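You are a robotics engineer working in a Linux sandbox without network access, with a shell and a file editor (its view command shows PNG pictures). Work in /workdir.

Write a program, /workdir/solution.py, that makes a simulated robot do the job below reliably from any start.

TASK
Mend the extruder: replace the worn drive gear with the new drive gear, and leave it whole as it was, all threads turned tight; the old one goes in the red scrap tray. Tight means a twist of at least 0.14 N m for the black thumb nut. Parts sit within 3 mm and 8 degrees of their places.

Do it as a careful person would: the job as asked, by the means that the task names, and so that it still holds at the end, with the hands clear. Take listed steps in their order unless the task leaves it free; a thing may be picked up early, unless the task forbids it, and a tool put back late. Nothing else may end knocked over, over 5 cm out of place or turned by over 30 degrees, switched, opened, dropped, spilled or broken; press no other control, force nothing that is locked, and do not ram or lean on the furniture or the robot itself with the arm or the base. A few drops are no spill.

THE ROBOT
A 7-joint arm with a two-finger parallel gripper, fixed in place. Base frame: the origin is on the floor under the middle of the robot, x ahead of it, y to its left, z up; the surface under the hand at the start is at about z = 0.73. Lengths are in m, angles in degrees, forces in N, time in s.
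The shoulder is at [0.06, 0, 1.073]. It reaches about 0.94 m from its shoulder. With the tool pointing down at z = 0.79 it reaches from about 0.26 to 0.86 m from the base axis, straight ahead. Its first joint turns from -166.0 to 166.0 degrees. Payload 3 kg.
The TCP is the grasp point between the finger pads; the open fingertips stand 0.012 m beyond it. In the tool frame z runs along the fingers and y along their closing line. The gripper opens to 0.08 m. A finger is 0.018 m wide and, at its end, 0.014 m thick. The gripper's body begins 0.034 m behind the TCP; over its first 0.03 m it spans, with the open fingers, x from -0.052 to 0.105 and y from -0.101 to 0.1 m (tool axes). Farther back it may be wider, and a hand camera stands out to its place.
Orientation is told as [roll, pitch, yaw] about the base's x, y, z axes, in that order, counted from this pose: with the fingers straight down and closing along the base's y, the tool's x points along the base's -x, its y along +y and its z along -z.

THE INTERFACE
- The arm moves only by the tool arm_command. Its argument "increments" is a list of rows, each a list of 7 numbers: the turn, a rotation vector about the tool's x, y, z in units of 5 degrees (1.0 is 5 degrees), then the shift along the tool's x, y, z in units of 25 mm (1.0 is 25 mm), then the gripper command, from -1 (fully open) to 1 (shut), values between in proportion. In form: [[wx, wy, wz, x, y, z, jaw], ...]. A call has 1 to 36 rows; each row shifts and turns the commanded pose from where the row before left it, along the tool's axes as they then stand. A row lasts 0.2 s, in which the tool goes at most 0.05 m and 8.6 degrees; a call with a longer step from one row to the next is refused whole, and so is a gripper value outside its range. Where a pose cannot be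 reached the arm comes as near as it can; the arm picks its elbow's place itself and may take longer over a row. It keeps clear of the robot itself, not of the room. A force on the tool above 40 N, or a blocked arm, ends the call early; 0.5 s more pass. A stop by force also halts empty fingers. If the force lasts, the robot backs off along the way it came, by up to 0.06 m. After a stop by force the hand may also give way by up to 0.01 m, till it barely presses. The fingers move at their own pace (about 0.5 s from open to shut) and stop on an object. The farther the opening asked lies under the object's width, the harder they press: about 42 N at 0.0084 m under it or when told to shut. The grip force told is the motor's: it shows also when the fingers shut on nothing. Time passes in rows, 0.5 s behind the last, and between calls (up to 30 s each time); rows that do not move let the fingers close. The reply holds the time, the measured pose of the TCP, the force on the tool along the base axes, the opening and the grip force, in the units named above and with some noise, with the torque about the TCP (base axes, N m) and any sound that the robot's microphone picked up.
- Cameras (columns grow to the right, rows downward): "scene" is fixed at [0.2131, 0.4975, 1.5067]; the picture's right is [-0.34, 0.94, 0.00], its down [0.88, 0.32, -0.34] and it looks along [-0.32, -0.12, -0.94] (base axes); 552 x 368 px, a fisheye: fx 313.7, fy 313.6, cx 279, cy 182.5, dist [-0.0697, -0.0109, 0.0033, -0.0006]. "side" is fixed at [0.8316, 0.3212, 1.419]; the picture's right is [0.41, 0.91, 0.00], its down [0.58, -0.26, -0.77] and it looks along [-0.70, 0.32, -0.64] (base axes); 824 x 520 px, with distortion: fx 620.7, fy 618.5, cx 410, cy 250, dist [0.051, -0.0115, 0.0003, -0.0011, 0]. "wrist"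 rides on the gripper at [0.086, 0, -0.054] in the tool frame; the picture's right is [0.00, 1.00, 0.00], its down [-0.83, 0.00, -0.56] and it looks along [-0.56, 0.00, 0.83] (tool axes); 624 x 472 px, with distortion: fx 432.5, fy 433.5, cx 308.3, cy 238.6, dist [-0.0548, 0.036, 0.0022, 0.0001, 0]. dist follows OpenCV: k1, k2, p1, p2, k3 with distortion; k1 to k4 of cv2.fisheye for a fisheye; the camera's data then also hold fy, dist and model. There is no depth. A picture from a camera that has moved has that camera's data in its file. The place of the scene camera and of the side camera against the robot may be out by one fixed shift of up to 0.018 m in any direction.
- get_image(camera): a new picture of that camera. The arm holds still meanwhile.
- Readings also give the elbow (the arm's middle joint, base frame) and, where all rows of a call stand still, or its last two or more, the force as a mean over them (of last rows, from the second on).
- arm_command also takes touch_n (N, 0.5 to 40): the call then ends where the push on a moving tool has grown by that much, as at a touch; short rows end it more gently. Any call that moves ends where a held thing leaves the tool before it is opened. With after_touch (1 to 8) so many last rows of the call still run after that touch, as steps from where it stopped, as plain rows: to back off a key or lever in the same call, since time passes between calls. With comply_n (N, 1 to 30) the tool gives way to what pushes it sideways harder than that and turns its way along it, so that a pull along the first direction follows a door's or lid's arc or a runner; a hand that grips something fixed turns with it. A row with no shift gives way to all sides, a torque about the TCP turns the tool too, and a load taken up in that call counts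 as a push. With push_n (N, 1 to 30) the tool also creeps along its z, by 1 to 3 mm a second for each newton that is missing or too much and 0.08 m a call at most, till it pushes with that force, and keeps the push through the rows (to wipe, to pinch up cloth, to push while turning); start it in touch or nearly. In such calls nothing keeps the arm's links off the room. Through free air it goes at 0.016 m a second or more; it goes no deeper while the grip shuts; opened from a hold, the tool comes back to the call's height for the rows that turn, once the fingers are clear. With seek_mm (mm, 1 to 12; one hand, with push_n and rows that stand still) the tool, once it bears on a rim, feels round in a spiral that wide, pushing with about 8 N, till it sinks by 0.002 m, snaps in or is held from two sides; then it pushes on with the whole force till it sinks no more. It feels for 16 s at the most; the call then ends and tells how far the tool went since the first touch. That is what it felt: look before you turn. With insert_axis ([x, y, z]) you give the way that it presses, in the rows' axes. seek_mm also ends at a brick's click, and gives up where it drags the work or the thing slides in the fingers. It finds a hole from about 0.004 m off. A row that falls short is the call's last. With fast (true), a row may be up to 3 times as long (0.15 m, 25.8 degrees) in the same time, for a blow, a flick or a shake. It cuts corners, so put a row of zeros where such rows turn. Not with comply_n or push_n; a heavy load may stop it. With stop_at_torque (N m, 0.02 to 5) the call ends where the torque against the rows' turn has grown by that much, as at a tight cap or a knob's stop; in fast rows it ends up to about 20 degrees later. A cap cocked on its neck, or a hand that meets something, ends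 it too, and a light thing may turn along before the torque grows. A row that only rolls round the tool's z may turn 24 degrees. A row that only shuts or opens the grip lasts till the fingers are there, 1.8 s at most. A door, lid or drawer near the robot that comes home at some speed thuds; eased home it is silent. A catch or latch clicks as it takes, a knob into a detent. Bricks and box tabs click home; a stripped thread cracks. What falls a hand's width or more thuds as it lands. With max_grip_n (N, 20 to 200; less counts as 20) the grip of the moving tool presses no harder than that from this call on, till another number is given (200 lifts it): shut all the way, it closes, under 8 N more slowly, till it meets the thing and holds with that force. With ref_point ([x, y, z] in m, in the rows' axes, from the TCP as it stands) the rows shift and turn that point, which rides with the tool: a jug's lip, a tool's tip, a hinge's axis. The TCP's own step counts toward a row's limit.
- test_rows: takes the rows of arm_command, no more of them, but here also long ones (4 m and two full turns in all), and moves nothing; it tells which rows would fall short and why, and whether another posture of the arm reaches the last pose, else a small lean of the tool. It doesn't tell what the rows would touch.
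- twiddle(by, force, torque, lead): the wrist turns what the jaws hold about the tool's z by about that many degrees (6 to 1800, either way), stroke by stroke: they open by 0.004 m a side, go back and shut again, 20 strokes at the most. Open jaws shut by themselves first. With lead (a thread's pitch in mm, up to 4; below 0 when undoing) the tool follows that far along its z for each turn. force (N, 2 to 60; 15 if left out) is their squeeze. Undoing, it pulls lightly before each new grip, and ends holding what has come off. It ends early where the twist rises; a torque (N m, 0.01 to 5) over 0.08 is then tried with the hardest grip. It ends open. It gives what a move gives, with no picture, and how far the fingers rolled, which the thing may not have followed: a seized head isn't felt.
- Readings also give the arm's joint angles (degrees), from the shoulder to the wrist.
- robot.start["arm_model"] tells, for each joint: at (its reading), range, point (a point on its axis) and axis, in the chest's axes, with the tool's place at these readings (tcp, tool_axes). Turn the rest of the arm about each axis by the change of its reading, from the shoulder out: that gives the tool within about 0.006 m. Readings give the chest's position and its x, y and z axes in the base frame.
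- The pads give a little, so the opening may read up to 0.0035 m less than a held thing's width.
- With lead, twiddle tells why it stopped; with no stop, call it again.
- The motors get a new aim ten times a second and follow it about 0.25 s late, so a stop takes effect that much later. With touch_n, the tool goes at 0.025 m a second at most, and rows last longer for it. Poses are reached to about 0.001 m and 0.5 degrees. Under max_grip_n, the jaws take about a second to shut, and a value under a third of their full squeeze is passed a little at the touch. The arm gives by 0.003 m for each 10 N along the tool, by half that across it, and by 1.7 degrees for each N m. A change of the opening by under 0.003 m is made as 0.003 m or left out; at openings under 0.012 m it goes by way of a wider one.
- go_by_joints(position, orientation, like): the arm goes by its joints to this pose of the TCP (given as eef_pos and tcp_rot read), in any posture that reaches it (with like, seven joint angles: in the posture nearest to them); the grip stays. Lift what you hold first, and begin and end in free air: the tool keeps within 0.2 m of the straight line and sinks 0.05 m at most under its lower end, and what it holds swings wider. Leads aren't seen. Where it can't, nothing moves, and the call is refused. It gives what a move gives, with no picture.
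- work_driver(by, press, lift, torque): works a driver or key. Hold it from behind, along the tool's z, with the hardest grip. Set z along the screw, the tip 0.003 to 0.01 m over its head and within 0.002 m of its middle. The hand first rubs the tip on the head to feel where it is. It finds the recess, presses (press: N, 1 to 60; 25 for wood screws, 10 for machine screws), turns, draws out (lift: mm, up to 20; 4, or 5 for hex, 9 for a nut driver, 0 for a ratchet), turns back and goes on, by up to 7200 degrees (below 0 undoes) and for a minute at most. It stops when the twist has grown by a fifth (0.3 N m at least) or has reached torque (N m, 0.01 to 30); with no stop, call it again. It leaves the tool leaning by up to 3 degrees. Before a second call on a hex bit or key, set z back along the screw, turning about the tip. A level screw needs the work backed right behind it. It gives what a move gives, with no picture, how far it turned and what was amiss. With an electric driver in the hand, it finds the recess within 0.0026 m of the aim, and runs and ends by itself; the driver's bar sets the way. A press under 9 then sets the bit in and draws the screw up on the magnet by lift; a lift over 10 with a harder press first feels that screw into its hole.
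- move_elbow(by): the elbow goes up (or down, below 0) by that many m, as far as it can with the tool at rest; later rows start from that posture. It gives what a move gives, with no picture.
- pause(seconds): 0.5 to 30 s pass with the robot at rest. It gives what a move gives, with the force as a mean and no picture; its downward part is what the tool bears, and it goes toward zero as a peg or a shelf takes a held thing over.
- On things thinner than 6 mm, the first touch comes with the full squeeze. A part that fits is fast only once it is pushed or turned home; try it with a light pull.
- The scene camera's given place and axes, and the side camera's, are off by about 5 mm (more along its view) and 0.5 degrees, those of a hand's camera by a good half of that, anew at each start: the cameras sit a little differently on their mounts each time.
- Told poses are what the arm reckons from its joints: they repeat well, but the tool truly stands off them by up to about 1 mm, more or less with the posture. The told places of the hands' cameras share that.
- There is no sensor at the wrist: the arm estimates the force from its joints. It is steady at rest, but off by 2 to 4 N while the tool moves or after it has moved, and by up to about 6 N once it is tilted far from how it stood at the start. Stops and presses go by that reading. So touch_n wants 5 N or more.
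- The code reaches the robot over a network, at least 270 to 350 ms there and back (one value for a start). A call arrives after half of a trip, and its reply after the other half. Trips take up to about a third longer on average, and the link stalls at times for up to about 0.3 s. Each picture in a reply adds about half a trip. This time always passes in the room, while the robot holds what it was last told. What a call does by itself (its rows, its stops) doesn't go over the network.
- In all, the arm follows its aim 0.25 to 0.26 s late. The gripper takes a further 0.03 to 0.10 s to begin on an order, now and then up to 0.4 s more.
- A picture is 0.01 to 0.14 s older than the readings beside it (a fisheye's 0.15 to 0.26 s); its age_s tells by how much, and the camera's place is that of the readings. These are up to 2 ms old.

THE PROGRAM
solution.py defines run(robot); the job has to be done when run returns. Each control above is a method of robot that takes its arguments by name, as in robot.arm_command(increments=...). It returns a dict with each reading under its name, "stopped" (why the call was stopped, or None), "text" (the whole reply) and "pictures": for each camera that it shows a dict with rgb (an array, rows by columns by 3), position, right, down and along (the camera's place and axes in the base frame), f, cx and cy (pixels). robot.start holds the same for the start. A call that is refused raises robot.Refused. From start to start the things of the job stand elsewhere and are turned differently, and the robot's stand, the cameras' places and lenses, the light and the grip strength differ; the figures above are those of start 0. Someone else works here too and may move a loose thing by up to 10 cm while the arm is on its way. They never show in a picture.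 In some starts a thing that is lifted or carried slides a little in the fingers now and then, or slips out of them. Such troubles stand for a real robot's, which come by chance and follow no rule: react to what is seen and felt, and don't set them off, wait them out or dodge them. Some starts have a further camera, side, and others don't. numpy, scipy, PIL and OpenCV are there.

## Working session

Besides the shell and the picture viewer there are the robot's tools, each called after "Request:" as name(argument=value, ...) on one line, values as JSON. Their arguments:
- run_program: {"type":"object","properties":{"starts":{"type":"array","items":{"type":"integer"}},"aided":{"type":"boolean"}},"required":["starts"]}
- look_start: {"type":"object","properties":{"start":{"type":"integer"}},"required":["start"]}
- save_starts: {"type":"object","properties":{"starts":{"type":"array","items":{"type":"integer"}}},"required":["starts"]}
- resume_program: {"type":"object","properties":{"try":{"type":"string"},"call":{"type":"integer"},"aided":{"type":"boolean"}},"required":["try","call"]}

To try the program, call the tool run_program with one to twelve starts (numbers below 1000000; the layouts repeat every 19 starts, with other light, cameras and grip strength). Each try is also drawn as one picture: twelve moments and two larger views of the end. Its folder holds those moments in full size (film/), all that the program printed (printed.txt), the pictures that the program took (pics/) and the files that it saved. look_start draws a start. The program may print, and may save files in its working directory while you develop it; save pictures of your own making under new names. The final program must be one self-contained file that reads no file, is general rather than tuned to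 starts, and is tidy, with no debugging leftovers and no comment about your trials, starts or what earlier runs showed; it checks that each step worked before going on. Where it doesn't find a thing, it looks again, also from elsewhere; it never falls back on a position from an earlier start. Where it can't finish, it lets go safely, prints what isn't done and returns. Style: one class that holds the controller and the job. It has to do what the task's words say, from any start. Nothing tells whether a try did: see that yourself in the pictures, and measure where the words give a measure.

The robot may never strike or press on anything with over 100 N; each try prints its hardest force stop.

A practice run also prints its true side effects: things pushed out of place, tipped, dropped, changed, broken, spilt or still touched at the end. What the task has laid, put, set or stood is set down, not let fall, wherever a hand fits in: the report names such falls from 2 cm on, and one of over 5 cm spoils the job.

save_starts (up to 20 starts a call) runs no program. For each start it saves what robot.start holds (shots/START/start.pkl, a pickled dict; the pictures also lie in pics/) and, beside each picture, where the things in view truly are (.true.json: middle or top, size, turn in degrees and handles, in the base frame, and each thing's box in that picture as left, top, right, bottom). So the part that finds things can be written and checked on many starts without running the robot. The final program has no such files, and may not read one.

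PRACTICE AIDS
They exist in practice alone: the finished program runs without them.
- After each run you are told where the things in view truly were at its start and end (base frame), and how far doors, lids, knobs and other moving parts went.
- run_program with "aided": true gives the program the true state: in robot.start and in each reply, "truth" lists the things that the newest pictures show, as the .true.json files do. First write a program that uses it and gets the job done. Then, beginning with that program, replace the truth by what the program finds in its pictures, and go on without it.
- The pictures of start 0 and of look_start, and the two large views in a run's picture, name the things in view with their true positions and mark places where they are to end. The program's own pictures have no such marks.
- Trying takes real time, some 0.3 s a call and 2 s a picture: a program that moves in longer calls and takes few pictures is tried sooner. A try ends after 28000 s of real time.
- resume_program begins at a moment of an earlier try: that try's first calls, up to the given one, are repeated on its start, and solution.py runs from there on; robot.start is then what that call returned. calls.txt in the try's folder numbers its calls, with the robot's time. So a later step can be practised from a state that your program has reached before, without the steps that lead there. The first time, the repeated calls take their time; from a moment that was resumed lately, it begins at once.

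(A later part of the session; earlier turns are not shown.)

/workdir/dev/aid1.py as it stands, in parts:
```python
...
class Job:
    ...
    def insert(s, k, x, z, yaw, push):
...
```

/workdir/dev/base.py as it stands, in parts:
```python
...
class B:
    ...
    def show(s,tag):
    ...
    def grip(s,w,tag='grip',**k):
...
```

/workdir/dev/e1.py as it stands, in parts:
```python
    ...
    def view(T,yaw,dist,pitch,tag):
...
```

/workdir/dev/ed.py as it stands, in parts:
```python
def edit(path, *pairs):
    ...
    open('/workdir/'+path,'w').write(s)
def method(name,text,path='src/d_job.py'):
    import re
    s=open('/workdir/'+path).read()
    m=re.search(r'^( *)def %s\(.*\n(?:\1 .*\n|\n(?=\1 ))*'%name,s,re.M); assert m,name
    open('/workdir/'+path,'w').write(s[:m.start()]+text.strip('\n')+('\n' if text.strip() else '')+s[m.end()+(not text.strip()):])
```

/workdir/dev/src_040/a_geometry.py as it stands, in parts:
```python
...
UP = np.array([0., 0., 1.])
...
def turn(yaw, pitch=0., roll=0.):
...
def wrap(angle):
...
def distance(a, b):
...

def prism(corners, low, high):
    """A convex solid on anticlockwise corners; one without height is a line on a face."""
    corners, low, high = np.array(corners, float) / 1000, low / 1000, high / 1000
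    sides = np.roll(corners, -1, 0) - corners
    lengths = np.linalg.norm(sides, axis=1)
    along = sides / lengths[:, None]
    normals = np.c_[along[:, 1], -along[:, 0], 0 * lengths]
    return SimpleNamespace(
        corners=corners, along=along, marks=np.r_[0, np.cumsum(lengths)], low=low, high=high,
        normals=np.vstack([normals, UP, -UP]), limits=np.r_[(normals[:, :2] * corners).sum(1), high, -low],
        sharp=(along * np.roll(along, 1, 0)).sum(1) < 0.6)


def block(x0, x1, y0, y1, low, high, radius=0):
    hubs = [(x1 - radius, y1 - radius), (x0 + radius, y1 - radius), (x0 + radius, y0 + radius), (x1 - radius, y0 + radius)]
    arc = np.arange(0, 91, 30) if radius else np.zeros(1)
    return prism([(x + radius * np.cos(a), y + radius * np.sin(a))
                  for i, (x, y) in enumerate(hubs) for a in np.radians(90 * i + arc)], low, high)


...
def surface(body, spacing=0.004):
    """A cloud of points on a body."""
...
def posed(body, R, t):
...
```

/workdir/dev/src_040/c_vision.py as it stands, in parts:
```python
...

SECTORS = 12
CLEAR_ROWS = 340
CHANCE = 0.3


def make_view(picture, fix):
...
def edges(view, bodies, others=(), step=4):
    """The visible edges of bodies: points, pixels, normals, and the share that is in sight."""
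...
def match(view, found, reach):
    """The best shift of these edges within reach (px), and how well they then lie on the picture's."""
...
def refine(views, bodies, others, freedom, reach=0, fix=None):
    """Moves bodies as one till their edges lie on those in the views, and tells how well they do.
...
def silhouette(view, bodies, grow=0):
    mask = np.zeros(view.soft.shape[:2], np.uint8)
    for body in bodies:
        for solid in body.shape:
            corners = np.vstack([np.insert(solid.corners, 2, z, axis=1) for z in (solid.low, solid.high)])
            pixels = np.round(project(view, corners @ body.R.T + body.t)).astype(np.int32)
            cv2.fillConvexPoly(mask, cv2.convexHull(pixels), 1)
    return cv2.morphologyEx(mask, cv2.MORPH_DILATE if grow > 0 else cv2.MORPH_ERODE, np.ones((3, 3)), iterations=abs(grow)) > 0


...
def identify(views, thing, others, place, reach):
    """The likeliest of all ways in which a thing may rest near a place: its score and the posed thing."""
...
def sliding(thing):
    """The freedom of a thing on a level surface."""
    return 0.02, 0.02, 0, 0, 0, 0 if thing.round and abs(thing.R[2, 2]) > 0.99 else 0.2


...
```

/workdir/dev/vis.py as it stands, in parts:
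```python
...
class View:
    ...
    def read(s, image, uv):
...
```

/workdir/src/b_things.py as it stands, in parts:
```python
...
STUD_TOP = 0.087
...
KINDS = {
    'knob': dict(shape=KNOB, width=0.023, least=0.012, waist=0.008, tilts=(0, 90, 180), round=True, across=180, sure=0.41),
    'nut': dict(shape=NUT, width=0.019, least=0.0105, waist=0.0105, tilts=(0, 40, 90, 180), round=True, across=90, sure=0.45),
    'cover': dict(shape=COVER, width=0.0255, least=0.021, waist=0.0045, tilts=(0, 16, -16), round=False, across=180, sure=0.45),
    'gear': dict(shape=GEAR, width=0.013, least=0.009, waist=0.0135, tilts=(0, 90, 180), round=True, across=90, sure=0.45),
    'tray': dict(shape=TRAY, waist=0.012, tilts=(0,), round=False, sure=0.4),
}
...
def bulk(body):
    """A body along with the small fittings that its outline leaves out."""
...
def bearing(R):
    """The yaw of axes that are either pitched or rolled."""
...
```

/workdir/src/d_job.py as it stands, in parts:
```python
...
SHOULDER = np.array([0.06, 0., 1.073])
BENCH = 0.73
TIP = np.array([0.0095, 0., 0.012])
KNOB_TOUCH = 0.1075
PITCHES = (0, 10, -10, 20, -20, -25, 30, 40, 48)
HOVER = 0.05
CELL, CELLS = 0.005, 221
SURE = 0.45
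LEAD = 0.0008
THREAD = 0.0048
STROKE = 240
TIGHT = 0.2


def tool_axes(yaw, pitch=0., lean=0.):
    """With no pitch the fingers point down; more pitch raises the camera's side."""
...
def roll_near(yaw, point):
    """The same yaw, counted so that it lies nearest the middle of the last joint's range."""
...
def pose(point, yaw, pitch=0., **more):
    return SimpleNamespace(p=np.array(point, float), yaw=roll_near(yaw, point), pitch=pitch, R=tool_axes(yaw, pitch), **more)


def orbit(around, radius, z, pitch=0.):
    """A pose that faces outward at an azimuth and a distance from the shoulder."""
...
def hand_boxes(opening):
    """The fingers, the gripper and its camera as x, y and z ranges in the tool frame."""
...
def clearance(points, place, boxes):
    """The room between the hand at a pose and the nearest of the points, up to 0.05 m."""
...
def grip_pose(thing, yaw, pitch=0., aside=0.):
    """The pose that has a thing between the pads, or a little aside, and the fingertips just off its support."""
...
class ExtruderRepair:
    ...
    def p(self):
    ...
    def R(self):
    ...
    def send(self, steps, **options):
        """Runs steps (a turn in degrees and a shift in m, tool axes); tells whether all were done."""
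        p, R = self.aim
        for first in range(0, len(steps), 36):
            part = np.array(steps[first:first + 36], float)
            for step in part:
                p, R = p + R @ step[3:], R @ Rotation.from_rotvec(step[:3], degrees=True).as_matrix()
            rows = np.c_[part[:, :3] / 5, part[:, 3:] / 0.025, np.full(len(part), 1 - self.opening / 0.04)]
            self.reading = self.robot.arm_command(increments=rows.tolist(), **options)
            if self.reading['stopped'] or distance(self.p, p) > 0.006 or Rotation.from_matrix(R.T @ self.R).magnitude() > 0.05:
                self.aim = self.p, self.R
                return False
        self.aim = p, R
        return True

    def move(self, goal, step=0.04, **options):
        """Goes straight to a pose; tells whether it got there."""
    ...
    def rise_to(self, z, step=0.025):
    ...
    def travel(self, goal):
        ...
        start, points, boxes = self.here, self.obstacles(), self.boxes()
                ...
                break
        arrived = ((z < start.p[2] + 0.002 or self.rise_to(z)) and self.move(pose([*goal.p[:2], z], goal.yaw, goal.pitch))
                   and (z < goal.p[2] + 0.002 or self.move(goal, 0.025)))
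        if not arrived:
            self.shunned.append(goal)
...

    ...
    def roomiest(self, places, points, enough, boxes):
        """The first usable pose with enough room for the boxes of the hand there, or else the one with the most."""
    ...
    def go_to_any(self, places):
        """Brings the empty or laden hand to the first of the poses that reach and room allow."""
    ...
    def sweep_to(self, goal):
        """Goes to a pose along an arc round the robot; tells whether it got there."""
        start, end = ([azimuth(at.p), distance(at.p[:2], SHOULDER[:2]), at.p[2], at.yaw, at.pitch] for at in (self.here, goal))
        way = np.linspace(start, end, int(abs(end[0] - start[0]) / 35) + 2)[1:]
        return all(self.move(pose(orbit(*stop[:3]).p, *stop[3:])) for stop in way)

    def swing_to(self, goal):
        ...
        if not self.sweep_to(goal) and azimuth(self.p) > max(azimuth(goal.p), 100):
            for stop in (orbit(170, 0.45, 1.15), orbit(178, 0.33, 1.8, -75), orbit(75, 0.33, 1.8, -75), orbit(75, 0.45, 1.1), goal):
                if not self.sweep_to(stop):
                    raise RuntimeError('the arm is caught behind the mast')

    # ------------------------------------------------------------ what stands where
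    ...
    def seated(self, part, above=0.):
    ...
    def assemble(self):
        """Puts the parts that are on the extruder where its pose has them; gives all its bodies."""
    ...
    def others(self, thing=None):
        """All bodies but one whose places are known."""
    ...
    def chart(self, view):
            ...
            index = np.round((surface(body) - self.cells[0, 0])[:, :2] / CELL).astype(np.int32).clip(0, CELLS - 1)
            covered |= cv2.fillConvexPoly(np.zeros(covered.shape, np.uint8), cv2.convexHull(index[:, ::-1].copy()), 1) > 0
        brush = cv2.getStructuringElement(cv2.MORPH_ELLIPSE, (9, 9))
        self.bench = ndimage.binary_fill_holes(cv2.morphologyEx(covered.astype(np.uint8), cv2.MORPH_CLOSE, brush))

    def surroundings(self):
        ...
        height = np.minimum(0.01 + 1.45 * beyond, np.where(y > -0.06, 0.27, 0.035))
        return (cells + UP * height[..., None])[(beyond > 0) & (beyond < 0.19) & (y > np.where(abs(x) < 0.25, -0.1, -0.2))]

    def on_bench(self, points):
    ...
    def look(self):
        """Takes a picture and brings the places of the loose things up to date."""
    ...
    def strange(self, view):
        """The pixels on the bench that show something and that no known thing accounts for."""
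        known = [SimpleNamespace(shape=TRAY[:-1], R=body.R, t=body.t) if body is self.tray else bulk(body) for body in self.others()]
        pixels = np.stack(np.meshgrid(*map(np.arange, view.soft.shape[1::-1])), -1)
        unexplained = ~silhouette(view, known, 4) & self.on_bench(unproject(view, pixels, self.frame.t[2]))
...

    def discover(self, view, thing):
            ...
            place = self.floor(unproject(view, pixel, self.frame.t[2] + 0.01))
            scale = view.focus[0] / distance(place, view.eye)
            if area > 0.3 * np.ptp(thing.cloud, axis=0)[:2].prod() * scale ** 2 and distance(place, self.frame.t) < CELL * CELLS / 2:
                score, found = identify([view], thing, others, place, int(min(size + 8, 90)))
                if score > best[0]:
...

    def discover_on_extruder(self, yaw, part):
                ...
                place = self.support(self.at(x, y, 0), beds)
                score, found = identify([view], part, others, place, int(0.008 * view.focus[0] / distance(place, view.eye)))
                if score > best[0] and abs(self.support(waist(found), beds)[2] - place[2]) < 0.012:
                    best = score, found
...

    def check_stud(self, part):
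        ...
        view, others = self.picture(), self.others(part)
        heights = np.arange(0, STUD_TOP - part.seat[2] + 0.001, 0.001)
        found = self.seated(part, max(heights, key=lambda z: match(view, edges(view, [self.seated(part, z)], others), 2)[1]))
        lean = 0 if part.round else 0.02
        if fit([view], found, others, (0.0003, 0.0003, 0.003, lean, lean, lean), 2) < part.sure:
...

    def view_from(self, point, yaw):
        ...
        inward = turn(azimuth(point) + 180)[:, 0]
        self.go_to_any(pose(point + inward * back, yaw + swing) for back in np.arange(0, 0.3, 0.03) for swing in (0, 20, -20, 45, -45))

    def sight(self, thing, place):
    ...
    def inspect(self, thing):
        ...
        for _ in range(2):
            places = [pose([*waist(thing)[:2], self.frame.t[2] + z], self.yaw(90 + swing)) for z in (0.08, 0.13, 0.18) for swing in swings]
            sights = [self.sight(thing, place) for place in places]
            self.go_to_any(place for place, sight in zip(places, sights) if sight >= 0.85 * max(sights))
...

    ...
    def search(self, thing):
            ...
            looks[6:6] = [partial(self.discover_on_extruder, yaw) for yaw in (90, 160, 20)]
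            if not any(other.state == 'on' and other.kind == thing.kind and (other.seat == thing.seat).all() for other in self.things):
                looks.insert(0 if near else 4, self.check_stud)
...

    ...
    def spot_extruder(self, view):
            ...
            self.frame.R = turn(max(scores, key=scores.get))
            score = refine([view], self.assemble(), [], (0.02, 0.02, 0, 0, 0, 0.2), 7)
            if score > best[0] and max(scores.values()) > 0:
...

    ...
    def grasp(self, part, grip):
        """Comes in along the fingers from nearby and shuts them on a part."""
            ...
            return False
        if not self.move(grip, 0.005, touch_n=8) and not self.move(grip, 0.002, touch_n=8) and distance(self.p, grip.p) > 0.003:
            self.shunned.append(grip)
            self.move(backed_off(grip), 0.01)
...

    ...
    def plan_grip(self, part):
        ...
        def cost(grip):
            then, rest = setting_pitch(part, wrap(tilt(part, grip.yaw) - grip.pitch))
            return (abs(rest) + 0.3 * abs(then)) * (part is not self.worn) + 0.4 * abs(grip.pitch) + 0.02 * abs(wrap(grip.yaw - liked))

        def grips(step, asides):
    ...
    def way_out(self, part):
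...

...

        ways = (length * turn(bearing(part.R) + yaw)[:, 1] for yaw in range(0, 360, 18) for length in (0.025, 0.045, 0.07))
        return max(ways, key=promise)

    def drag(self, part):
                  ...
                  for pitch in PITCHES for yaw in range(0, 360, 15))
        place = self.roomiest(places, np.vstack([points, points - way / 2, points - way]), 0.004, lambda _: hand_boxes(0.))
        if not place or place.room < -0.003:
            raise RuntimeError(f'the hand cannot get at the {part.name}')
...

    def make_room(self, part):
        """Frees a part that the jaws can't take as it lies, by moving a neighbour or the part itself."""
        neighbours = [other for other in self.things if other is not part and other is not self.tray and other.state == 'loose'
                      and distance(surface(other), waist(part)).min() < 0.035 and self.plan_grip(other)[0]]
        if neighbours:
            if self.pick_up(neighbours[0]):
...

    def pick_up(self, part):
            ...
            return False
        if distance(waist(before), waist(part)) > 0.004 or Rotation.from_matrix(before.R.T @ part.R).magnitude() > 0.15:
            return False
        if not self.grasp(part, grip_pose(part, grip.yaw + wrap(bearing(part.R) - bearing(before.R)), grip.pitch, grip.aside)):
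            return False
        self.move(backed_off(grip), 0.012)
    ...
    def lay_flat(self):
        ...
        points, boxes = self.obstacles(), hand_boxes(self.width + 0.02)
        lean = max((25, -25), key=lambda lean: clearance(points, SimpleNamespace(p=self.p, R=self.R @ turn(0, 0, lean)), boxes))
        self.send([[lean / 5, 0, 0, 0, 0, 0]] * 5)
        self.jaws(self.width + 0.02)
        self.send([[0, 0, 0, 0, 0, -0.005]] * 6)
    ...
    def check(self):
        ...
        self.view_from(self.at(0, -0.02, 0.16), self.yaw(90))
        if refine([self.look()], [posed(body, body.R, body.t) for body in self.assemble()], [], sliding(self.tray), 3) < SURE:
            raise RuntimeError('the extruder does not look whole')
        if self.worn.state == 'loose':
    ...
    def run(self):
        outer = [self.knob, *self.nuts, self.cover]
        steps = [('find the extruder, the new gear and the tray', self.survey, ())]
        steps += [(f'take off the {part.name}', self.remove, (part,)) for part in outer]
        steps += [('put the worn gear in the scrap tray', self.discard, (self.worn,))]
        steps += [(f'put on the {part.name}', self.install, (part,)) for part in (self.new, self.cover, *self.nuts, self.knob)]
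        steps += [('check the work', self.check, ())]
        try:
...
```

```bash
cd /workdir && export OMP_NUM_THREADS=1 && python - <<'EOF'
import sys; sys.path.insert(0,'dev')
from ed import *
edit('src/a_geometry.py',
'''    hubs = [(x1 - radius, y1 - radius), (x0 + radius, y1 - radius), (x0 + radius, y0 + radius), (x1 - radius, y0 + radius)]
''','''    hubs = [(x1 - radius, y1 - radius), (x0 + radius, y1 - radius),
            (x0 + radius, y0 + radius), (x1 - radius, y0 + radius)]
''',
'''def prism(corners''','''def angle_between(a, b):
    return np.degrees(Rotation.from_matrix(a.T @ b).magnitude())


def prism(corners''')
edit('src/b_things.py',
'''waist=0.008, tilts=(0, 90, 180), round''','''waist=0.008, tilts=(0, 90, 180),
                 round''',
'''tilts=(0, 40, 90, 180), round''','''tilts=(0, 40, 90, 180),
                round''',
'''tilts=(0, 16, -16), round''','''tilts=(0, 16, -16),
                  round''',
'''waist=0.0135, tilts=(0, 90, 180), round''','''waist=0.0135, tilts=(0, 90, 180),
                 round''')
edit('src/c_vision.py',
'''    return cv2.morphologyEx(mask, cv2.MORPH_DILATE if grow > 0 else cv2.MORPH_ERODE, np.ones((3, 3)), iterations=abs(grow)) > 0
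''','''    return (cv2.dilate if grow > 0 else cv2.erode)(mask, np.ones((3, 3)), iterations=abs(grow)) > 0
''')
edit('src/d_job.py',
'''    return SimpleNamespace(p=np.array(point, float), yaw=roll_near(yaw, point), pitch=pitch, R=tool_axes(yaw, pitch), **more)
''','''    point = np.array(point, float)
    return SimpleNamespace(p=point, yaw=roll_near(yaw, point), pitch=pitch, R=tool_axes(yaw, pitch), **more)
''',
'''Rotation.from_matrix(R.T @ self.R).magnitude() > 0.05:''','''angle_between(R, self.R) > 3:''',
'''Rotation.from_matrix(before.R.T @ part.R).magnitude() > 0.15:''','''angle_between(before.R, part.R) > 8:''',
'''        arrived = ((z < start.p[2] + 0.002 or self.rise_to(z)) and self.move(pose([*goal.p[:2], z], goal.yaw, goal.pitch))
''','''        arrived = ((z < start.p[2] + 0.002 or self.rise_to(z))
                   and self.move(pose([*goal.p[:2], z], goal.yaw, goal.pitch))
''',
'''at.p[2], at.yaw, at.pitch] for at in (self.here, goal))''','''at.p[2], at.yaw, at.pitch]
                      for at in (self.here, goal))''',
'''            for stop in (orbit(170, 0.45, 1.15), orbit(178, 0.33, 1.8, -75), orbit(75, 0.33, 1.8, -75), orbit(75, 0.45, 1.1), goal):
                if not self.sweep_to(stop):
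                    raise RuntimeError('the arm is caught behind the mast')
''','''            over = orbit(170, 0.45, 1.15), orbit(178, 0.33, 1.8, -75), orbit(75, 0.33, 1.8, -75), orbit(75, 0.45, 1.1)
            if not all(self.sweep_to(stop) for stop in (*over, goal)):
                raise RuntimeError('the arm is caught behind the mast')
''',
'''            covered |= cv2.fillConvexPoly(np.zeros(covered.shape, np.uint8), cv2.convexHull(index[:, ::-1].copy()), 1) > 0
''','''            footprint = cv2.convexHull(index[:, ::-1].copy())
            covered |= cv2.fillConvexPoly(np.zeros(covered.shape, np.uint8), footprint, 1) > 0
''',
'''        return (cells + UP * height[..., None])[(beyond > 0) & (beyond < 0.19) & (y > np.where(abs(x) < 0.25, -0.1, -0.2))]
''','''        near = (beyond > 0) & (beyond < 0.19) & (y > np.where(abs(x) < 0.25, -0.1, -0.2))
        return (cells + UP * height[..., None])[near]
''',
'''if body is self.tray else bulk(body) for body in self.others()]''','''if body is self.tray else bulk(body)
                 for body in self.others()]''',
'''            scale = view.focus[0] / distance(place, view.eye)
            if area > 0.3 * np.ptp(thing.cloud, axis=0)[:2].prod() * scale ** 2 and distance(place, self.frame.t) < CELL * CELLS / 2:
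''','''            whole = np.ptp(thing.cloud, axis=0)[:2].prod() * (view.focus[0] / distance(place, view.eye)) ** 2
            if area > 0.3 * whole and distance(place, self.frame.t) < CELL * CELLS / 2:
''',
'''        self.go_to_any(pose(point + inward * back, yaw + swing) for back in''','''        self.go_to_any(pose(point + inward * back, yaw + swing)
                       for back in''',
'''self.yaw(90 + swing)) for z in (0.08, 0.13, 0.18)''','''self.yaw(90 + swing))
                      for z in (0.08, 0.13, 0.18)''',
'''                score, found = identify([view], part, others, place, int(0.008 * view.focus[0] / distance(place, view.eye)))
''','''                reach = int(0.008 * view.focus[0] / distance(place, view.eye))
                score, found = identify([view], part, others, place, reach)
''',
'''        heights = np.arange(0, STUD_TOP - part.seat[2] + 0.001, 0.001)
        found = self.seated(part, max(heights, key=lambda z: match(view, edges(view, [self.seated(part, z)], others), 2)[1]))
''','''        guesses = (self.seated(part, z) for z in np.arange(0, STUD_TOP - part.seat[2] + 0.001, 0.001))
        found = max(guesses, key=lambda guess: match(view, edges(view, [guess], others), 2)[1])
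''',
'''            if not any(other.state == 'on' and other.kind == thing.kind and (other.seat == thing.seat).all() for other in self.things):''',
'''            if not any(other.state == 'on' and (other.seat == thing.seat).all() for other in self.things):''',
'''        if not self.move(grip, 0.005, touch_n=8) and not self.move(grip, 0.002, touch_n=8) and distance(self.p, grip.p) > 0.003:
''','''        if not any(self.move(grip, step, touch_n=8) for step in (0.005, 0.002)) and distance(self.p, grip.p) > 0.003:
''',
'''            return (abs(rest) + 0.3 * abs(then)) * (part is not self.worn) + 0.4 * abs(grip.pitch) + 0.02 * abs(wrap(grip.yaw - liked))
''','''            righting = 0 if part is self.worn else abs(rest) + 0.3 * abs(then)
            return righting + 0.4 * abs(grip.pitch) + 0.02 * abs(wrap(grip.yaw - liked))
''',
'''[:, 1] for yaw in range(0, 360, 18) for length''','''[:, 1]
                for yaw in range(0, 360, 18) for length''',
'''        place = self.roomiest(places, np.vstack([points, points - way / 2, points - way]), 0.004, lambda _: hand_boxes(0.))
''','''        swept = np.vstack([points, points - way / 2, points - way])
        place = self.roomiest(places, swept, 0.004, lambda _: hand_boxes(0.))
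''',
'''        neighbours = [other for other in self.things if other is not part and other is not self.tray and other.state == 'loose'
''','''        neighbours = [other for other in self.things
                      if other is not part and other is not self.tray and other.state == 'loose'
''',
'''        if not self.grasp(part, grip_pose(part, grip.yaw + wrap(bearing(part.R) - bearing(before.R)), grip.pitch, grip.aside)):
''','''        yaw = grip.yaw + wrap(bearing(part.R) - bearing(before.R))
        if not self.grasp(part, grip_pose(part, yaw, grip.pitch, grip.aside)):
''',
'''        lean = max((25, -25), key=lambda lean: clearance(points, SimpleNamespace(p=self.p, R=self.R @ turn(0, 0, lean)), boxes))
        self.send([[lean / 5, 0, 0, 0, 0, 0]] * 5)
''','''        leaning = {lean: SimpleNamespace(p=self.p, R=self.R @ turn(0, 0, lean)) for lean in (25, -25)}
        best = max(leaning, key=lambda lean: clearance(points, leaning[lean], boxes))
        self.send([[best / 5, 0, 0, 0, 0, 0]] * 5)
''',
'''        if refine([self.look()], [posed(body, body.R, body.t) for body in self.assemble()], [], sliding(self.tray), 3) < SURE:
''','''        whole = [posed(body, body.R, body.t) for body in self.assemble()]
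        if refine([self.look()], whole, [], SLIDING, 3) < SURE:
''',
'''        steps += [(f'put on the {part.name}', self.install, (part,)) for part in (self.new, self.cover, *self.nuts, self.knob)]
''','''        steps += [(f'put on the {part.name}', self.install, (part,)) for part in inner_first]
''',
'''        outer = [self.knob, *self.nuts, self.cover]
''','''        outer_first, inner_first = [self.knob, *self.nuts, self.cover], [self.new, self.cover, *self.nuts, self.knob]
''',
'''for part in outer]''','''for part in outer_first]''')
s=open('src/d_job.py').read(); print(s.count('(0.02, 0.02, 0, 0, 0, 0.2)'))
open('src/d_job.py','w').write(s.replace('(0.02, 0.02, 0, 0, 0, 0.2)','SLIDING'))
edit('src/c_vision.py','CHANCE = 0.3\n','CHANCE = 0.3\nSLIDING = 0.02, 0.02, 0, 0, 0, 0.2\n',
'''    return 0.02, 0.02, 0, 0, 0, 0 if thing.round and abs(thing.R[2, 2]) > 0.99 else 0.2
''','''    return (*SLIDING[:5], 0) if thing.round and abs(thing.R[2, 2]) > 0.99 else SLIDING
''',
'''SECTORS = 12
CLEAR_ROWS = 340
CHANCE = 0.3
SLIDING = 0.02, 0.02, 0, 0, 0, 0.2
''','''SECTORS = 12                        # edge directions told apart
CLEAR_ROWS = 340                    # the fingers show below this row
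CHANCE = 0.3                        # the score that a wrong outline gets
SLIDING = 0.02, 0.02, 0, 0, 0, 0.2  # the freedom of a body on a level surface
''',
'''    """The freedom of a thing on a level surface."""
''','''    """The freedom of a thing on a level surface; the turn of an upright round one doesn't show."""
''')
edit('src/d_job.py',
'''BENCH = 0.73
TIP = np.array([0.0095, 0., 0.012])
KNOB_TOUCH = 0.1075
PITCHES = (0, 10, -10, 20, -20, -25, 30, 40, 48)
HOVER = 0.05
CELL, CELLS = 0.005, 221
SURE = 0.45
LEAD = 0.0008
THREAD = 0.0048
STROKE = 240
TIGHT = 0.2
''','''TIP = np.array([0.0095, 0., 0.012])  # a fingertip's corner in the tool frame
PITCHES = 0, 10, -10, 20, -20, -25, 30, 40, 48
BENCH = 0.73
HOVER = 0.05
KNOB_TOUCH = 0.1075                  # the tool's height over the bench with its tips on the seated knob
CELL, CELLS = 0.005, 221             # the map of the bench round the extruder
SURE = 0.45                          # the least score of a sighting of the extruder
LEAD, THREAD = 0.0008, 0.0048        # a thumb nut's travel in a turn, and in all
STROKE = 240                         # a turn of the wrist between two grips
TIGHT = 0.2                          # N m
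''')
EOF
awk 'length>120 {print FILENAME":"FNR": "$0}' src/*.py; python dev/build.py dev h_nat; python -c "import solution"
```

```text
3
1556 lines
```

Request:
run_program(starts=[119,120,121,122,123,124,125,126,127,128,129,130], aided=true)

```text
start 119: the program ran to its end; ended at 946 s after 514 calls; force stops 0; side effects: none; picture: runs/043_start119/film.png
truly, at the start (base frame, m): new drive gear middle [0.137, 0.541, 0.739], turned 173.0 degrees; extruder cover middle [0.16, 0.733, 0.801], turned 8.0 degrees; black thumb nut middle [0.122, 0.728, 0.813], turned 8.0 degrees; black thumb nut middle [0.199, 0.739, 0.813], turned 8.0 degrees; feed knob middle [0.16, 0.733, 0.817], turned 8.0 degrees; worn drive gear middle [0.16, 0.733, 0.786], turned 8.0 degrees; red scrap tray top [0.256, 0.671, 0.734], turned 62.0 degrees; blue fuse middle [-0.194, 0.638, 0.749], turned 8.0 degrees; red fuse middle [-0.246, 0.631, 0.749], turned 8.0 degrees; grey relay middle [-0.227, 0.682, 0.753], turned 8.0 degrees; fuse holder middle [-0.227, 0.686, 0.738], turned 8.0 degrees; green terminal plug middle [-0.234, 0.736, 0.748], turned 8.0 degrees
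truly, at the end (base frame, m): new drive gear middle [0.16, 0.733, 0.786], turned 173.0 degrees; extruder cover middle [0.161, 0.734, 0.801], turned 7.0 degrees; black thumb nut middle [0.122, 0.728, 0.813], turned -60.0 degrees; black thumb nut middle [0.199, 0.739, 0.813], turned -106.0 degrees; feed knob middle [0.16, 0.733, 0.817], turned 18.0 degrees; worn drive gear middle [0.257, 0.672, 0.743], turned 22.0 degrees; red scrap tray top [0.256, 0.671, 0.734], turned 62.0 degrees; red scrap tray middle [0.256, 0.671, 0.742], turned 62.0 degrees; extruder leaflet middle [0.246, 0.936, 0.863], turned 2.0 degrees; blue fuse middle [-0.194, 0.638, 0.749], turned 8.0 degrees
183 first  slipped [-12, -97, 109] -> loose [16, -53, 10] tilt 0 (true 0 err 1)
525 first  slipped [-121, -60, 110] -> loose [-137, -69, 9] tilt 90 (true 90 err 1)
The extruder is mended and the worn gear is in the scrap tray.
time 946 calls 514 pictures 58 cpu 20

start 120: the program ran to its end; ended at 830 s after 439 calls; force stops 0; side effects: none; picture: runs/043_start120/film.png
truly, at the start (base frame, m): new drive gear middle [0.184, 0.721, 0.739], turned 88.0 degrees; extruder cover middle [0.077, 0.737, 0.801], turned 9.0 degrees; black thumb nut middle [0.039, 0.731, 0.813], turned 9.0 degrees; black thumb nut middle [0.116, 0.744, 0.813], turned 9.0 degrees; feed knob middle [0.077, 0.737, 0.817], turned 9.0 degrees; worn drive gear middle [0.077, 0.737, 0.786], turned 9.0 degrees; red scrap tray top [0.086, 0.631, 0.734], turned 53.0 degrees
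truly, at the end (base frame, m): new drive gear middle [0.077, 0.738, 0.786], turned 167.0 degrees; extruder cover middle [0.076, 0.738, 0.801], turned 9.0 degrees; black thumb nut middle [0.039, 0.731, 0.813], turned -83.0 degrees; black thumb nut middle [0.116, 0.744, 0.813], turned -104.0 degrees; feed knob middle [0.077, 0.737, 0.817], turned 9.0 degrees; worn drive gear middle [0.087, 0.631, 0.743], turned 9.0 degrees; red scrap tray top [0.086, 0.631, 0.734], turned 53.0 degrees; red scrap tray middle [0.086, 0.631, 0.742], turned 53.0 degrees; extruder leaflet middle [0.173, 0.945, 0.863], turned 19.0 degrees
The extruder is mended and the worn gear is in the scrap tray.
time 830 calls 439 pictures 41 cpu 15

start 121: the program ran to its end; ended at 828 s after 438 calls; force stops 0; side effects: none; picture: runs/043_start121/film.png
truly, at the start (base frame, m): new drive gear middle [0.029, 0.687, 0.739], turned -155.0 degrees; extruder cover middle [0.19, 0.741, 0.801], turned -1.0 degrees; black thumb nut middle [0.151, 0.742, 0.813], turned -1.0 degrees; black thumb nut middle [0.229, 0.74, 0.813], turned -1.0 degrees; feed knob middle [0.19, 0.741, 0.817], turned -1.0 degrees; red scrap tray top [0.316, 0.761, 0.734], turned 125.0 degrees
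truly, at the end (base frame, m): new drive gear middle [0.19, 0.741, 0.786], turned -156.0 degrees; extruder cover middle [0.19, 0.741, 0.801], turned -1.0 degrees; black thumb nut middle [0.151, 0.742, 0.813], turned -40.0 degrees; black thumb nut middle [0.229, 0.74, 0.813], turned 127.0 degrees; feed knob middle [0.19, 0.741, 0.817], turned -1.0 degrees; worn drive gear middle [0.303, 0.752, 0.743], turned -46.0 degrees; red scrap tray top [0.316, 0.761, 0.734], turned 125.0 degrees; red scrap tray middle [0.316, 0.761, 0.742], turned 125.0 degrees; extruder leaflet middle [0.265, 0.959, 0.863], turned 0.0 degrees; blue fuse middle [-0.175, 0.702, 0.749], turned -1.0 degrees
The extruder is mended and the worn gear is in the scrap tray.
time 828 calls 438 pictures 41 cpu 13

start 122: the program ran to its end; ended at 843 s after 450 calls; force stops 0; side effects: none; picture: runs/043_start122/film.png
truly, at the start (base frame, m): new drive gear middle [0.086, 0.712, 0.739], turned -150.0 degrees; extruder cover middle [0.172, 0.768, 0.801], turned 1.0 degrees; black thumb nut middle [0.134, 0.767, 0.813], turned 1.0 degrees; black thumb nut middle [0.211, 0.769, 0.813], turned 1.0 degrees; feed knob middle [0.172, 0.768, 0.817], turned 1.0 degrees; worn drive gear middle [0.172, 0.768, 0.786], turned 1.0 degrees; red scrap tray top [0.234, 0.838, 0.734], turned 0.0 degrees; blue fuse middle [-0.19, 0.713, 0.749], turned 1.0 degrees; red fuse middle [-0.242, 0.712, 0.749], turned 1.0 degrees; grey relay middle [-0.217, 0.76, 0.753], turned 1.0 degrees; fuse holder middle [-0.218, 0.764, 0.738], turned 1.0 degrees
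truly, at the end (base frame, m): new drive gear middle [0.172, 0.769, 0.786], turned -110.0 degrees; extruder cover middle [0.172, 0.769, 0.801], turned 2.0 degrees; black thumb nut middle [0.134, 0.767, 0.813], turned -90.0 degrees; black thumb nut middle [0.211, 0.769, 0.813], turned -123.0 degrees; feed knob middle [0.172, 0.768, 0.817], turned 1.0 degrees; worn drive gear middle [0.254, 0.845, 0.741], turned -13.0 degrees; red scrap tray top [0.234, 0.838, 0.734], turned 0.0 degrees; red scrap tray middle [0.234, 0.838, 0.742], turned 0.0 degrees; extruder leaflet middle [0.179, 0.994, 0.863], turned 1.0 degrees; blue fuse middle [-0.19, 0.713, 0.749], turned 1.0 degrees
The extruder is mended and the worn gear is in the scrap tray.
time 842 calls 450 pictures 41 cpu 13

start 123: the program ran to its end; ended at 881 s after 457 calls; force stops 0; side effects: none; picture: runs/043_start123/film.png
truly, at the start (base frame, m): new drive gear middle [0.232, 0.476, 0.739], turned 73.0 degrees; extruder cover middle [0.265, 0.593, 0.801], turned -4.0 degrees; black thumb nut middle [0.226, 0.596, 0.813], turned -4.0 degrees; black thumb nut middle [0.304, 0.591, 0.813], turned -4.0 degrees; feed knob middle [0.265, 0.593, 0.817], turned -4.0 degrees; red scrap tray top [0.383, 0.603, 0.734], turned 175.0 degrees; blue fuse middle [-0.101, 0.57, 0.749], turned -4.0 degrees; red scrap tray middle [0.383, 0.603, 0.742], turned 175.0 degrees; grey relay middle [-0.124, 0.619, 0.753], turned -4.0 degrees; fuse holder middle [-0.124, 0.623, 0.738], turned -4.0 degrees; red fuse middle [-0.153, 0.573, 0.749], turned -4.0 degrees; green terminal plug middle [-0.121, 0.673, 0.748], turned -4.0 degrees; extruder leaflet middle [0.37, 0.809, 0.863], turned 1.0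 degrees
truly, at the end (base frame, m): new drive gear middle [0.265, 0.594, 0.786], turned 73.0 degrees; extruder cover middle [0.265, 0.594, 0.801], turned -4.0 degrees; black thumb nut middle [0.226, 0.596, 0.813], turned -115.0 degrees; black thumb nut middle [0.304, 0.591, 0.813], turned -117.0 degrees; feed knob middle [0.265, 0.593, 0.817], turned 23.0 degrees; worn drive gear middle [0.383, 0.602, 0.743], turned -35.0 degrees; red scrap tray top [0.383, 0.604, 0.734], turned 175.0 degrees; red scrap tray middle [0.383, 0.604, 0.742], turned 175.0 degrees; extruder leaflet middle [0.37, 0.809, 0.863], turned 1.0 degrees; blue fuse middle [-0.101, 0.57, 0.749], turned -4.0 degrees
336 cover slipped [71, -81, 104] -> loose [72, -59, 4] tilt 0 (true 0 err 2)
The extruder is mended and the worn gear is in the scrap tray.
time 880 calls 457 pictures 47 cpu 17

start 124: the program ran to its end; ended at 826 s after 442 calls; force stops 0; side effects: none; picture: runs/043_start124/film.png
truly, at the start (base frame, m): new drive gear middle [0.51, -0.18, 0.739], turned -119.0 degrees; extruder cover middle [0.534, -0.363, 0.801], turned -101.0 degrees; black thumb nut middle [0.541, -0.325, 0.813], turned -101.0 degrees; black thumb nut middle [0.526, -0.402, 0.813], turned -101.0 degrees; feed knob middle [0.534, -0.363, 0.817], turned -101.0 degrees; worn drive gear middle [0.534, -0.363, 0.786], turned -101.0 degrees; red scrap tray top [0.436, -0.329, 0.734], turned -179.0 degrees; red scrap tray middle [0.436, -0.329, 0.742], turned -179.0 degrees
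truly, at the end (base frame, m): new drive gear middle [0.534, -0.364, 0.786], turned -119.0 degrees; extruder cover middle [0.534, -0.364, 0.801], turned -101.0 degrees; black thumb nut middle [0.541, -0.325, 0.813], turned 154.0 degrees; black thumb nut middle [0.526, -0.402, 0.813], turned 130.0 degrees; feed knob middle [0.534, -0.363, 0.817], turned -101.0 degrees; worn drive gear middle [0.436, -0.33, 0.743], turned -146.0 degrees; red scrap tray top [0.436, -0.329, 0.734], turned -179.0 degrees; red scrap tray middle [0.436, -0.329, 0.742], turned -179.0 degrees; extruder leaflet middle [0.743, -0.317, 0.863], turned -93.0 degrees; blue fuse middle [0.557, 0.003, 0.749], turned -101.0 degrees
The extruder is mended and the worn gear is in the scrap tray.
time 826 calls 442 pictures 43 cpu 17

start 125: the program ran to its end; ended at 838 s after 466 calls; force stops 0; side effects: none; picture: runs/043_start125/film.png
truly, at the start (base frame, m): new drive gear middle [0.476, -0.282, 0.739], turned 52.0 degrees; extruder cover middle [0.582, -0.298, 0.801], turned -93.0 degrees; black thumb nut middle [0.584, -0.259, 0.813], turned -93.0 degrees; black thumb nut middle [0.58, -0.337, 0.813], turned -93.0 degrees; feed knob middle [0.582, -0.298, 0.817], turned -93.0 degrees; red scrap tray top [0.579, -0.416, 0.734], turned 29.0 degrees; blue fuse middle [0.553, 0.067, 0.749], turned -93.0 degrees; red fuse middle [0.555, 0.119, 0.749], turned -93.0 degrees; grey relay middle [0.602, 0.091, 0.753], turned -93.0 degrees; fuse holder middle [0.606, 0.091, 0.738], turned -93.0 degrees; green terminal plug middle [0.656, 0.088, 0.748], turned -93.0 degrees; fan bridge middle [0.71, 0.276, 0.751], turned -93.0 degrees
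truly, at the end (base frame, m): new drive gear middle [0.582, -0.298, 0.786], turned 52.0 degrees; extruder cover middle [0.582, -0.299, 0.801], turned -93.0 degrees; black thumb nut middle [0.584, -0.259, 0.813], turned -130.0 degrees; black thumb nut middle [0.58, -0.337, 0.813], turned 139.0 degrees; feed knob middle [0.582, -0.298, 0.817], turned -93.0 degrees; worn drive gear middle [0.58, -0.417, 0.743], turned -138.0 degrees; red scrap tray top [0.58, -0.417, 0.734], turned 29.0 degrees; red scrap tray middle [0.58, -0.417, 0.742], turned 29.0 degrees; extruder leaflet middle [0.8, -0.304, 0.863], turned -86.0 degrees; blue fuse middle [0.553, 0.067, 0.749], turned -93.0 degrees
818 scrap  sought [120, 1, 12] -> loose [118, 5, 12] tilt 0 (true 0 err 3)
The extruder is mended and the worn gear is in the scrap tray.
time 838 calls 466 pictures 51 cpu 19

start 126: the program ran to its end; ended at 879 s after 462 calls; force stops 0; side effects: none; picture: runs/043_start126/film.png
truly, at the start (base frame, m): new drive gear middle [0.14, 0.634, 0.739], turned 70.0 degrees; extruder cover middle [0.228, 0.615, 0.801], turned -8.0 degrees; black thumb nut middle [0.189, 0.621, 0.813], turned -8.0 degrees; black thumb nut middle [0.266, 0.61, 0.813], turned -8.0 degrees; feed knob middle [0.228, 0.615, 0.817], turned -8.0 degrees; worn drive gear middle [0.228, 0.615, 0.786], turned -8.0 degrees; red scrap tray top [0.279, 0.529, 0.734], turned -174.0 degrees; red scrap tray middle [0.279, 0.529, 0.742], turned -174.0 degrees; extruder leaflet middle [0.243, 0.79, 0.863], turned -4.0 degrees
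truly, at the end (base frame, m): new drive gear middle [0.228, 0.615, 0.786], turned 69.0 degrees; extruder cover middle [0.228, 0.615, 0.801], turned -7.0 degrees; black thumb nut middle [0.189, 0.621, 0.813], turned -92.0 degrees; black thumb nut middle [0.266, 0.61, 0.813], turned -119.0 degrees; feed knob middle [0.228, 0.615, 0.817], turned -7.0 degrees; worn drive gear middle [0.28, 0.53, 0.743], turned -7.0 degrees; red scrap tray top [0.279, 0.53, 0.734], turned -174.0 degrees; red scrap tray middle [0.279, 0.53, 0.742], turned -174.0 degrees; extruder leaflet middle [0.243, 0.79, 0.863], turned -4.0 degrees
The extruder is mended and the worn gear is in the scrap tray.
time 879 calls 462 pictures 46 cpu 15

start 127: the program ran to its end; ended at 876 s after 451 calls; force stops 0; side effects: none; picture: runs/043_start127/film.png
truly, at the start (base frame, m): new drive gear middle [0.024, 0.585, 0.739], turned 166.0 degrees; extruder cover middle [0.246, 0.7, 0.801], turned -3.0 degrees; black thumb nut middle [0.207, 0.702, 0.813], turned -3.0 degrees; black thumb nut middle [0.285, 0.698, 0.813], turned -3.0 degrees; feed knob middle [0.246, 0.7, 0.817], turned -3.0 degrees; worn drive gear middle [0.246, 0.7, 0.786], turned -3.0 degrees; red scrap tray top [0.34, 0.619, 0.734], turned -168.0 degrees; red fuse middle [-0.172, 0.676, 0.749], turned -3.0 degrees; blue fuse middle [-0.12, 0.673, 0.749], turned -3.0 degrees; grey relay middle [-0.143, 0.723, 0.753], turned -3.0 degrees
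truly, at the end (base frame, m): new drive gear middle [0.246, 0.7, 0.786], turned 166.0 degrees; extruder cover middle [0.246, 0.7, 0.801], turned -3.0 degrees; black thumb nut middle [0.207, 0.702, 0.813], turned -95.0 degrees; black thumb nut middle [0.285, 0.698, 0.813], turned -119.0 degrees; feed knob middle [0.246, 0.7, 0.817], turned -3.0 degrees; worn drive gear middle [0.339, 0.619, 0.743], turned -4.0 degrees; red scrap tray top [0.34, 0.619, 0.734], turned -168.0 degrees; red scrap tray middle [0.34, 0.619, 0.742], turned -168.0 degrees; extruder leaflet middle [0.291, 0.85, 0.863], turned -9.0 degrees; blue fuse middle [-0.12, 0.673, 0.749], turned -3.0 degrees
The extruder is mended and the worn gear is in the scrap tray.
time 876 calls 451 pictures 42 cpu 13

start 128: the program ran to its end; ended at 841 s after 436 calls; force stops 0; side effects: none; picture: runs/043_start128/film.png
truly, at the start (base frame, m): new drive gear middle [0.317, 0.65, 0.739], turned -140.0 degrees; extruder cover middle [0.241, 0.746, 0.801], turned -8.0 degrees; black thumb nut middle [0.202, 0.752, 0.813], turned -8.0 degrees; black thumb nut middle [0.279, 0.74, 0.813], turned -8.0 degrees; feed knob middle [0.241, 0.746, 0.817], turned -8.0 degrees; red scrap tray top [0.372, 0.721, 0.734], turned 160.0 degrees; grey relay middle [-0.145, 0.805, 0.753], turned -8.0 degrees
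truly, at the end (base frame, m): new drive gear middle [0.24, 0.746, 0.786], turned -140.0 degrees; extruder cover middle [0.241, 0.746, 0.801], turned -9.0 degrees; black thumb nut middle [0.202, 0.752, 0.813], turned -38.0 degrees; black thumb nut middle [0.279, 0.74, 0.813], turned -112.0 degrees; feed knob middle [0.241, 0.746, 0.817], turned -8.0 degrees; worn drive gear middle [0.371, 0.721, 0.743], turned -53.0 degrees; red scrap tray top [0.372, 0.722, 0.734], turned 160.0 degrees; red scrap tray middle [0.372, 0.722, 0.742], turned 160.0 degrees; extruder leaflet middle [0.229, 0.944, 0.863], turned -12.0 degrees
The extruder is mended and the worn gear is in the scrap tray.
time 840 calls 436 pictures 41 cpu 12

start 129: the program ran to its end; ended at 816 s after 438 calls; force stops 0; side effects: none; picture: runs/043_start129/film.png
truly, at the start (base frame, m): new drive gear middle [0.066, 0.528, 0.739], turned 18.0 degrees; extruder cover middle [0.197, 0.625, 0.801], turned -6.0 degrees; black thumb nut middle [0.158, 0.629, 0.813], turned -6.0 degrees; black thumb nut middle [0.236, 0.622, 0.813], turned -6.0 degrees; feed knob middle [0.197, 0.625, 0.817], turned -6.0 degrees; worn drive gear middle [0.197, 0.625, 0.786], turned -6.0 degrees; red scrap tray top [0.388, 0.627, 0.734], turned -6.0 degrees; red scrap tray middle [0.388, 0.627, 0.742], turned -6.0 degrees
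truly, at the end (base frame, m): new drive gear middle [0.197, 0.626, 0.786], turned 18.0 degrees; extruder cover middle [0.197, 0.625, 0.801], turned -5.0 degrees; black thumb nut middle [0.158, 0.629, 0.813], turned -44.0 degrees; black thumb nut middle [0.236, 0.622, 0.813], turned -117.0 degrees; feed knob middle [0.197, 0.625, 0.817], turned -5.0 degrees; worn drive gear middle [0.387, 0.626, 0.743], turned -5.0 degrees; red scrap tray top [0.388, 0.627, 0.734], turned -6.0 degrees; red scrap tray middle [0.388, 0.627, 0.742], turned -6.0 degrees; extruder leaflet middle [0.297, 0.834, 0.863], turned -5.0 degrees
The extruder is mended and the worn gear is in the scrap tray.
time 816 calls 438 pictures 41 cpu 13

start 130: the program ran to its end; ended at 828 s after 436 calls; force stops 0; side effects: none; picture: runs/043_start130/film.png
truly, at the start (base frame, m): new drive gear middle [0.65, -0.012, 0.739], turned -148.0 degrees; extruder cover middle [0.601, -0.129, 0.801], turned -88.0 degrees; black thumb nut middle [0.6, -0.09, 0.813], turned -88.0 degrees; black thumb nut middle [0.603, -0.168, 0.813], turned -88.0 degrees; feed knob middle [0.601, -0.129, 0.817], turned -88.0 degrees; worn drive gear middle [0.601, -0.129, 0.786], turned -88.0 degrees; red scrap tray top [0.491, -0.123, 0.734], turned -126.0 degrees; red scrap tray middle [0.491, -0.123, 0.742], turned -126.0 degrees
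truly, at the end (base frame, m): new drive gear middle [0.602, -0.129, 0.786], turned -157.0 degrees; extruder cover middle [0.602, -0.128, 0.801], turned -88.0 degrees; black thumb nut middle [0.6, -0.09, 0.813], turned -179.0 degrees; black thumb nut middle [0.603, -0.168, 0.813], turned 159.0 degrees; feed knob middle [0.601, -0.129, 0.817], turned -88.0 degrees; worn drive gear middle [0.492, -0.123, 0.743], turned -88.0 degrees; red scrap tray top [0.491, -0.123, 0.734], turned -126.0 degrees; red scrap tray middle [0.491, -0.123, 0.742], turned -126.0 degrees; extruder leaflet middle [0.825, -0.182, 0.863], turned -92.0 degrees; blue fuse middle [0.542, 0.234, 0.749], turned -88.0 degrees
The extruder is mended and the worn gear is in the scrap tray.
time 828 calls 436 pictures 41 cpu 15
```

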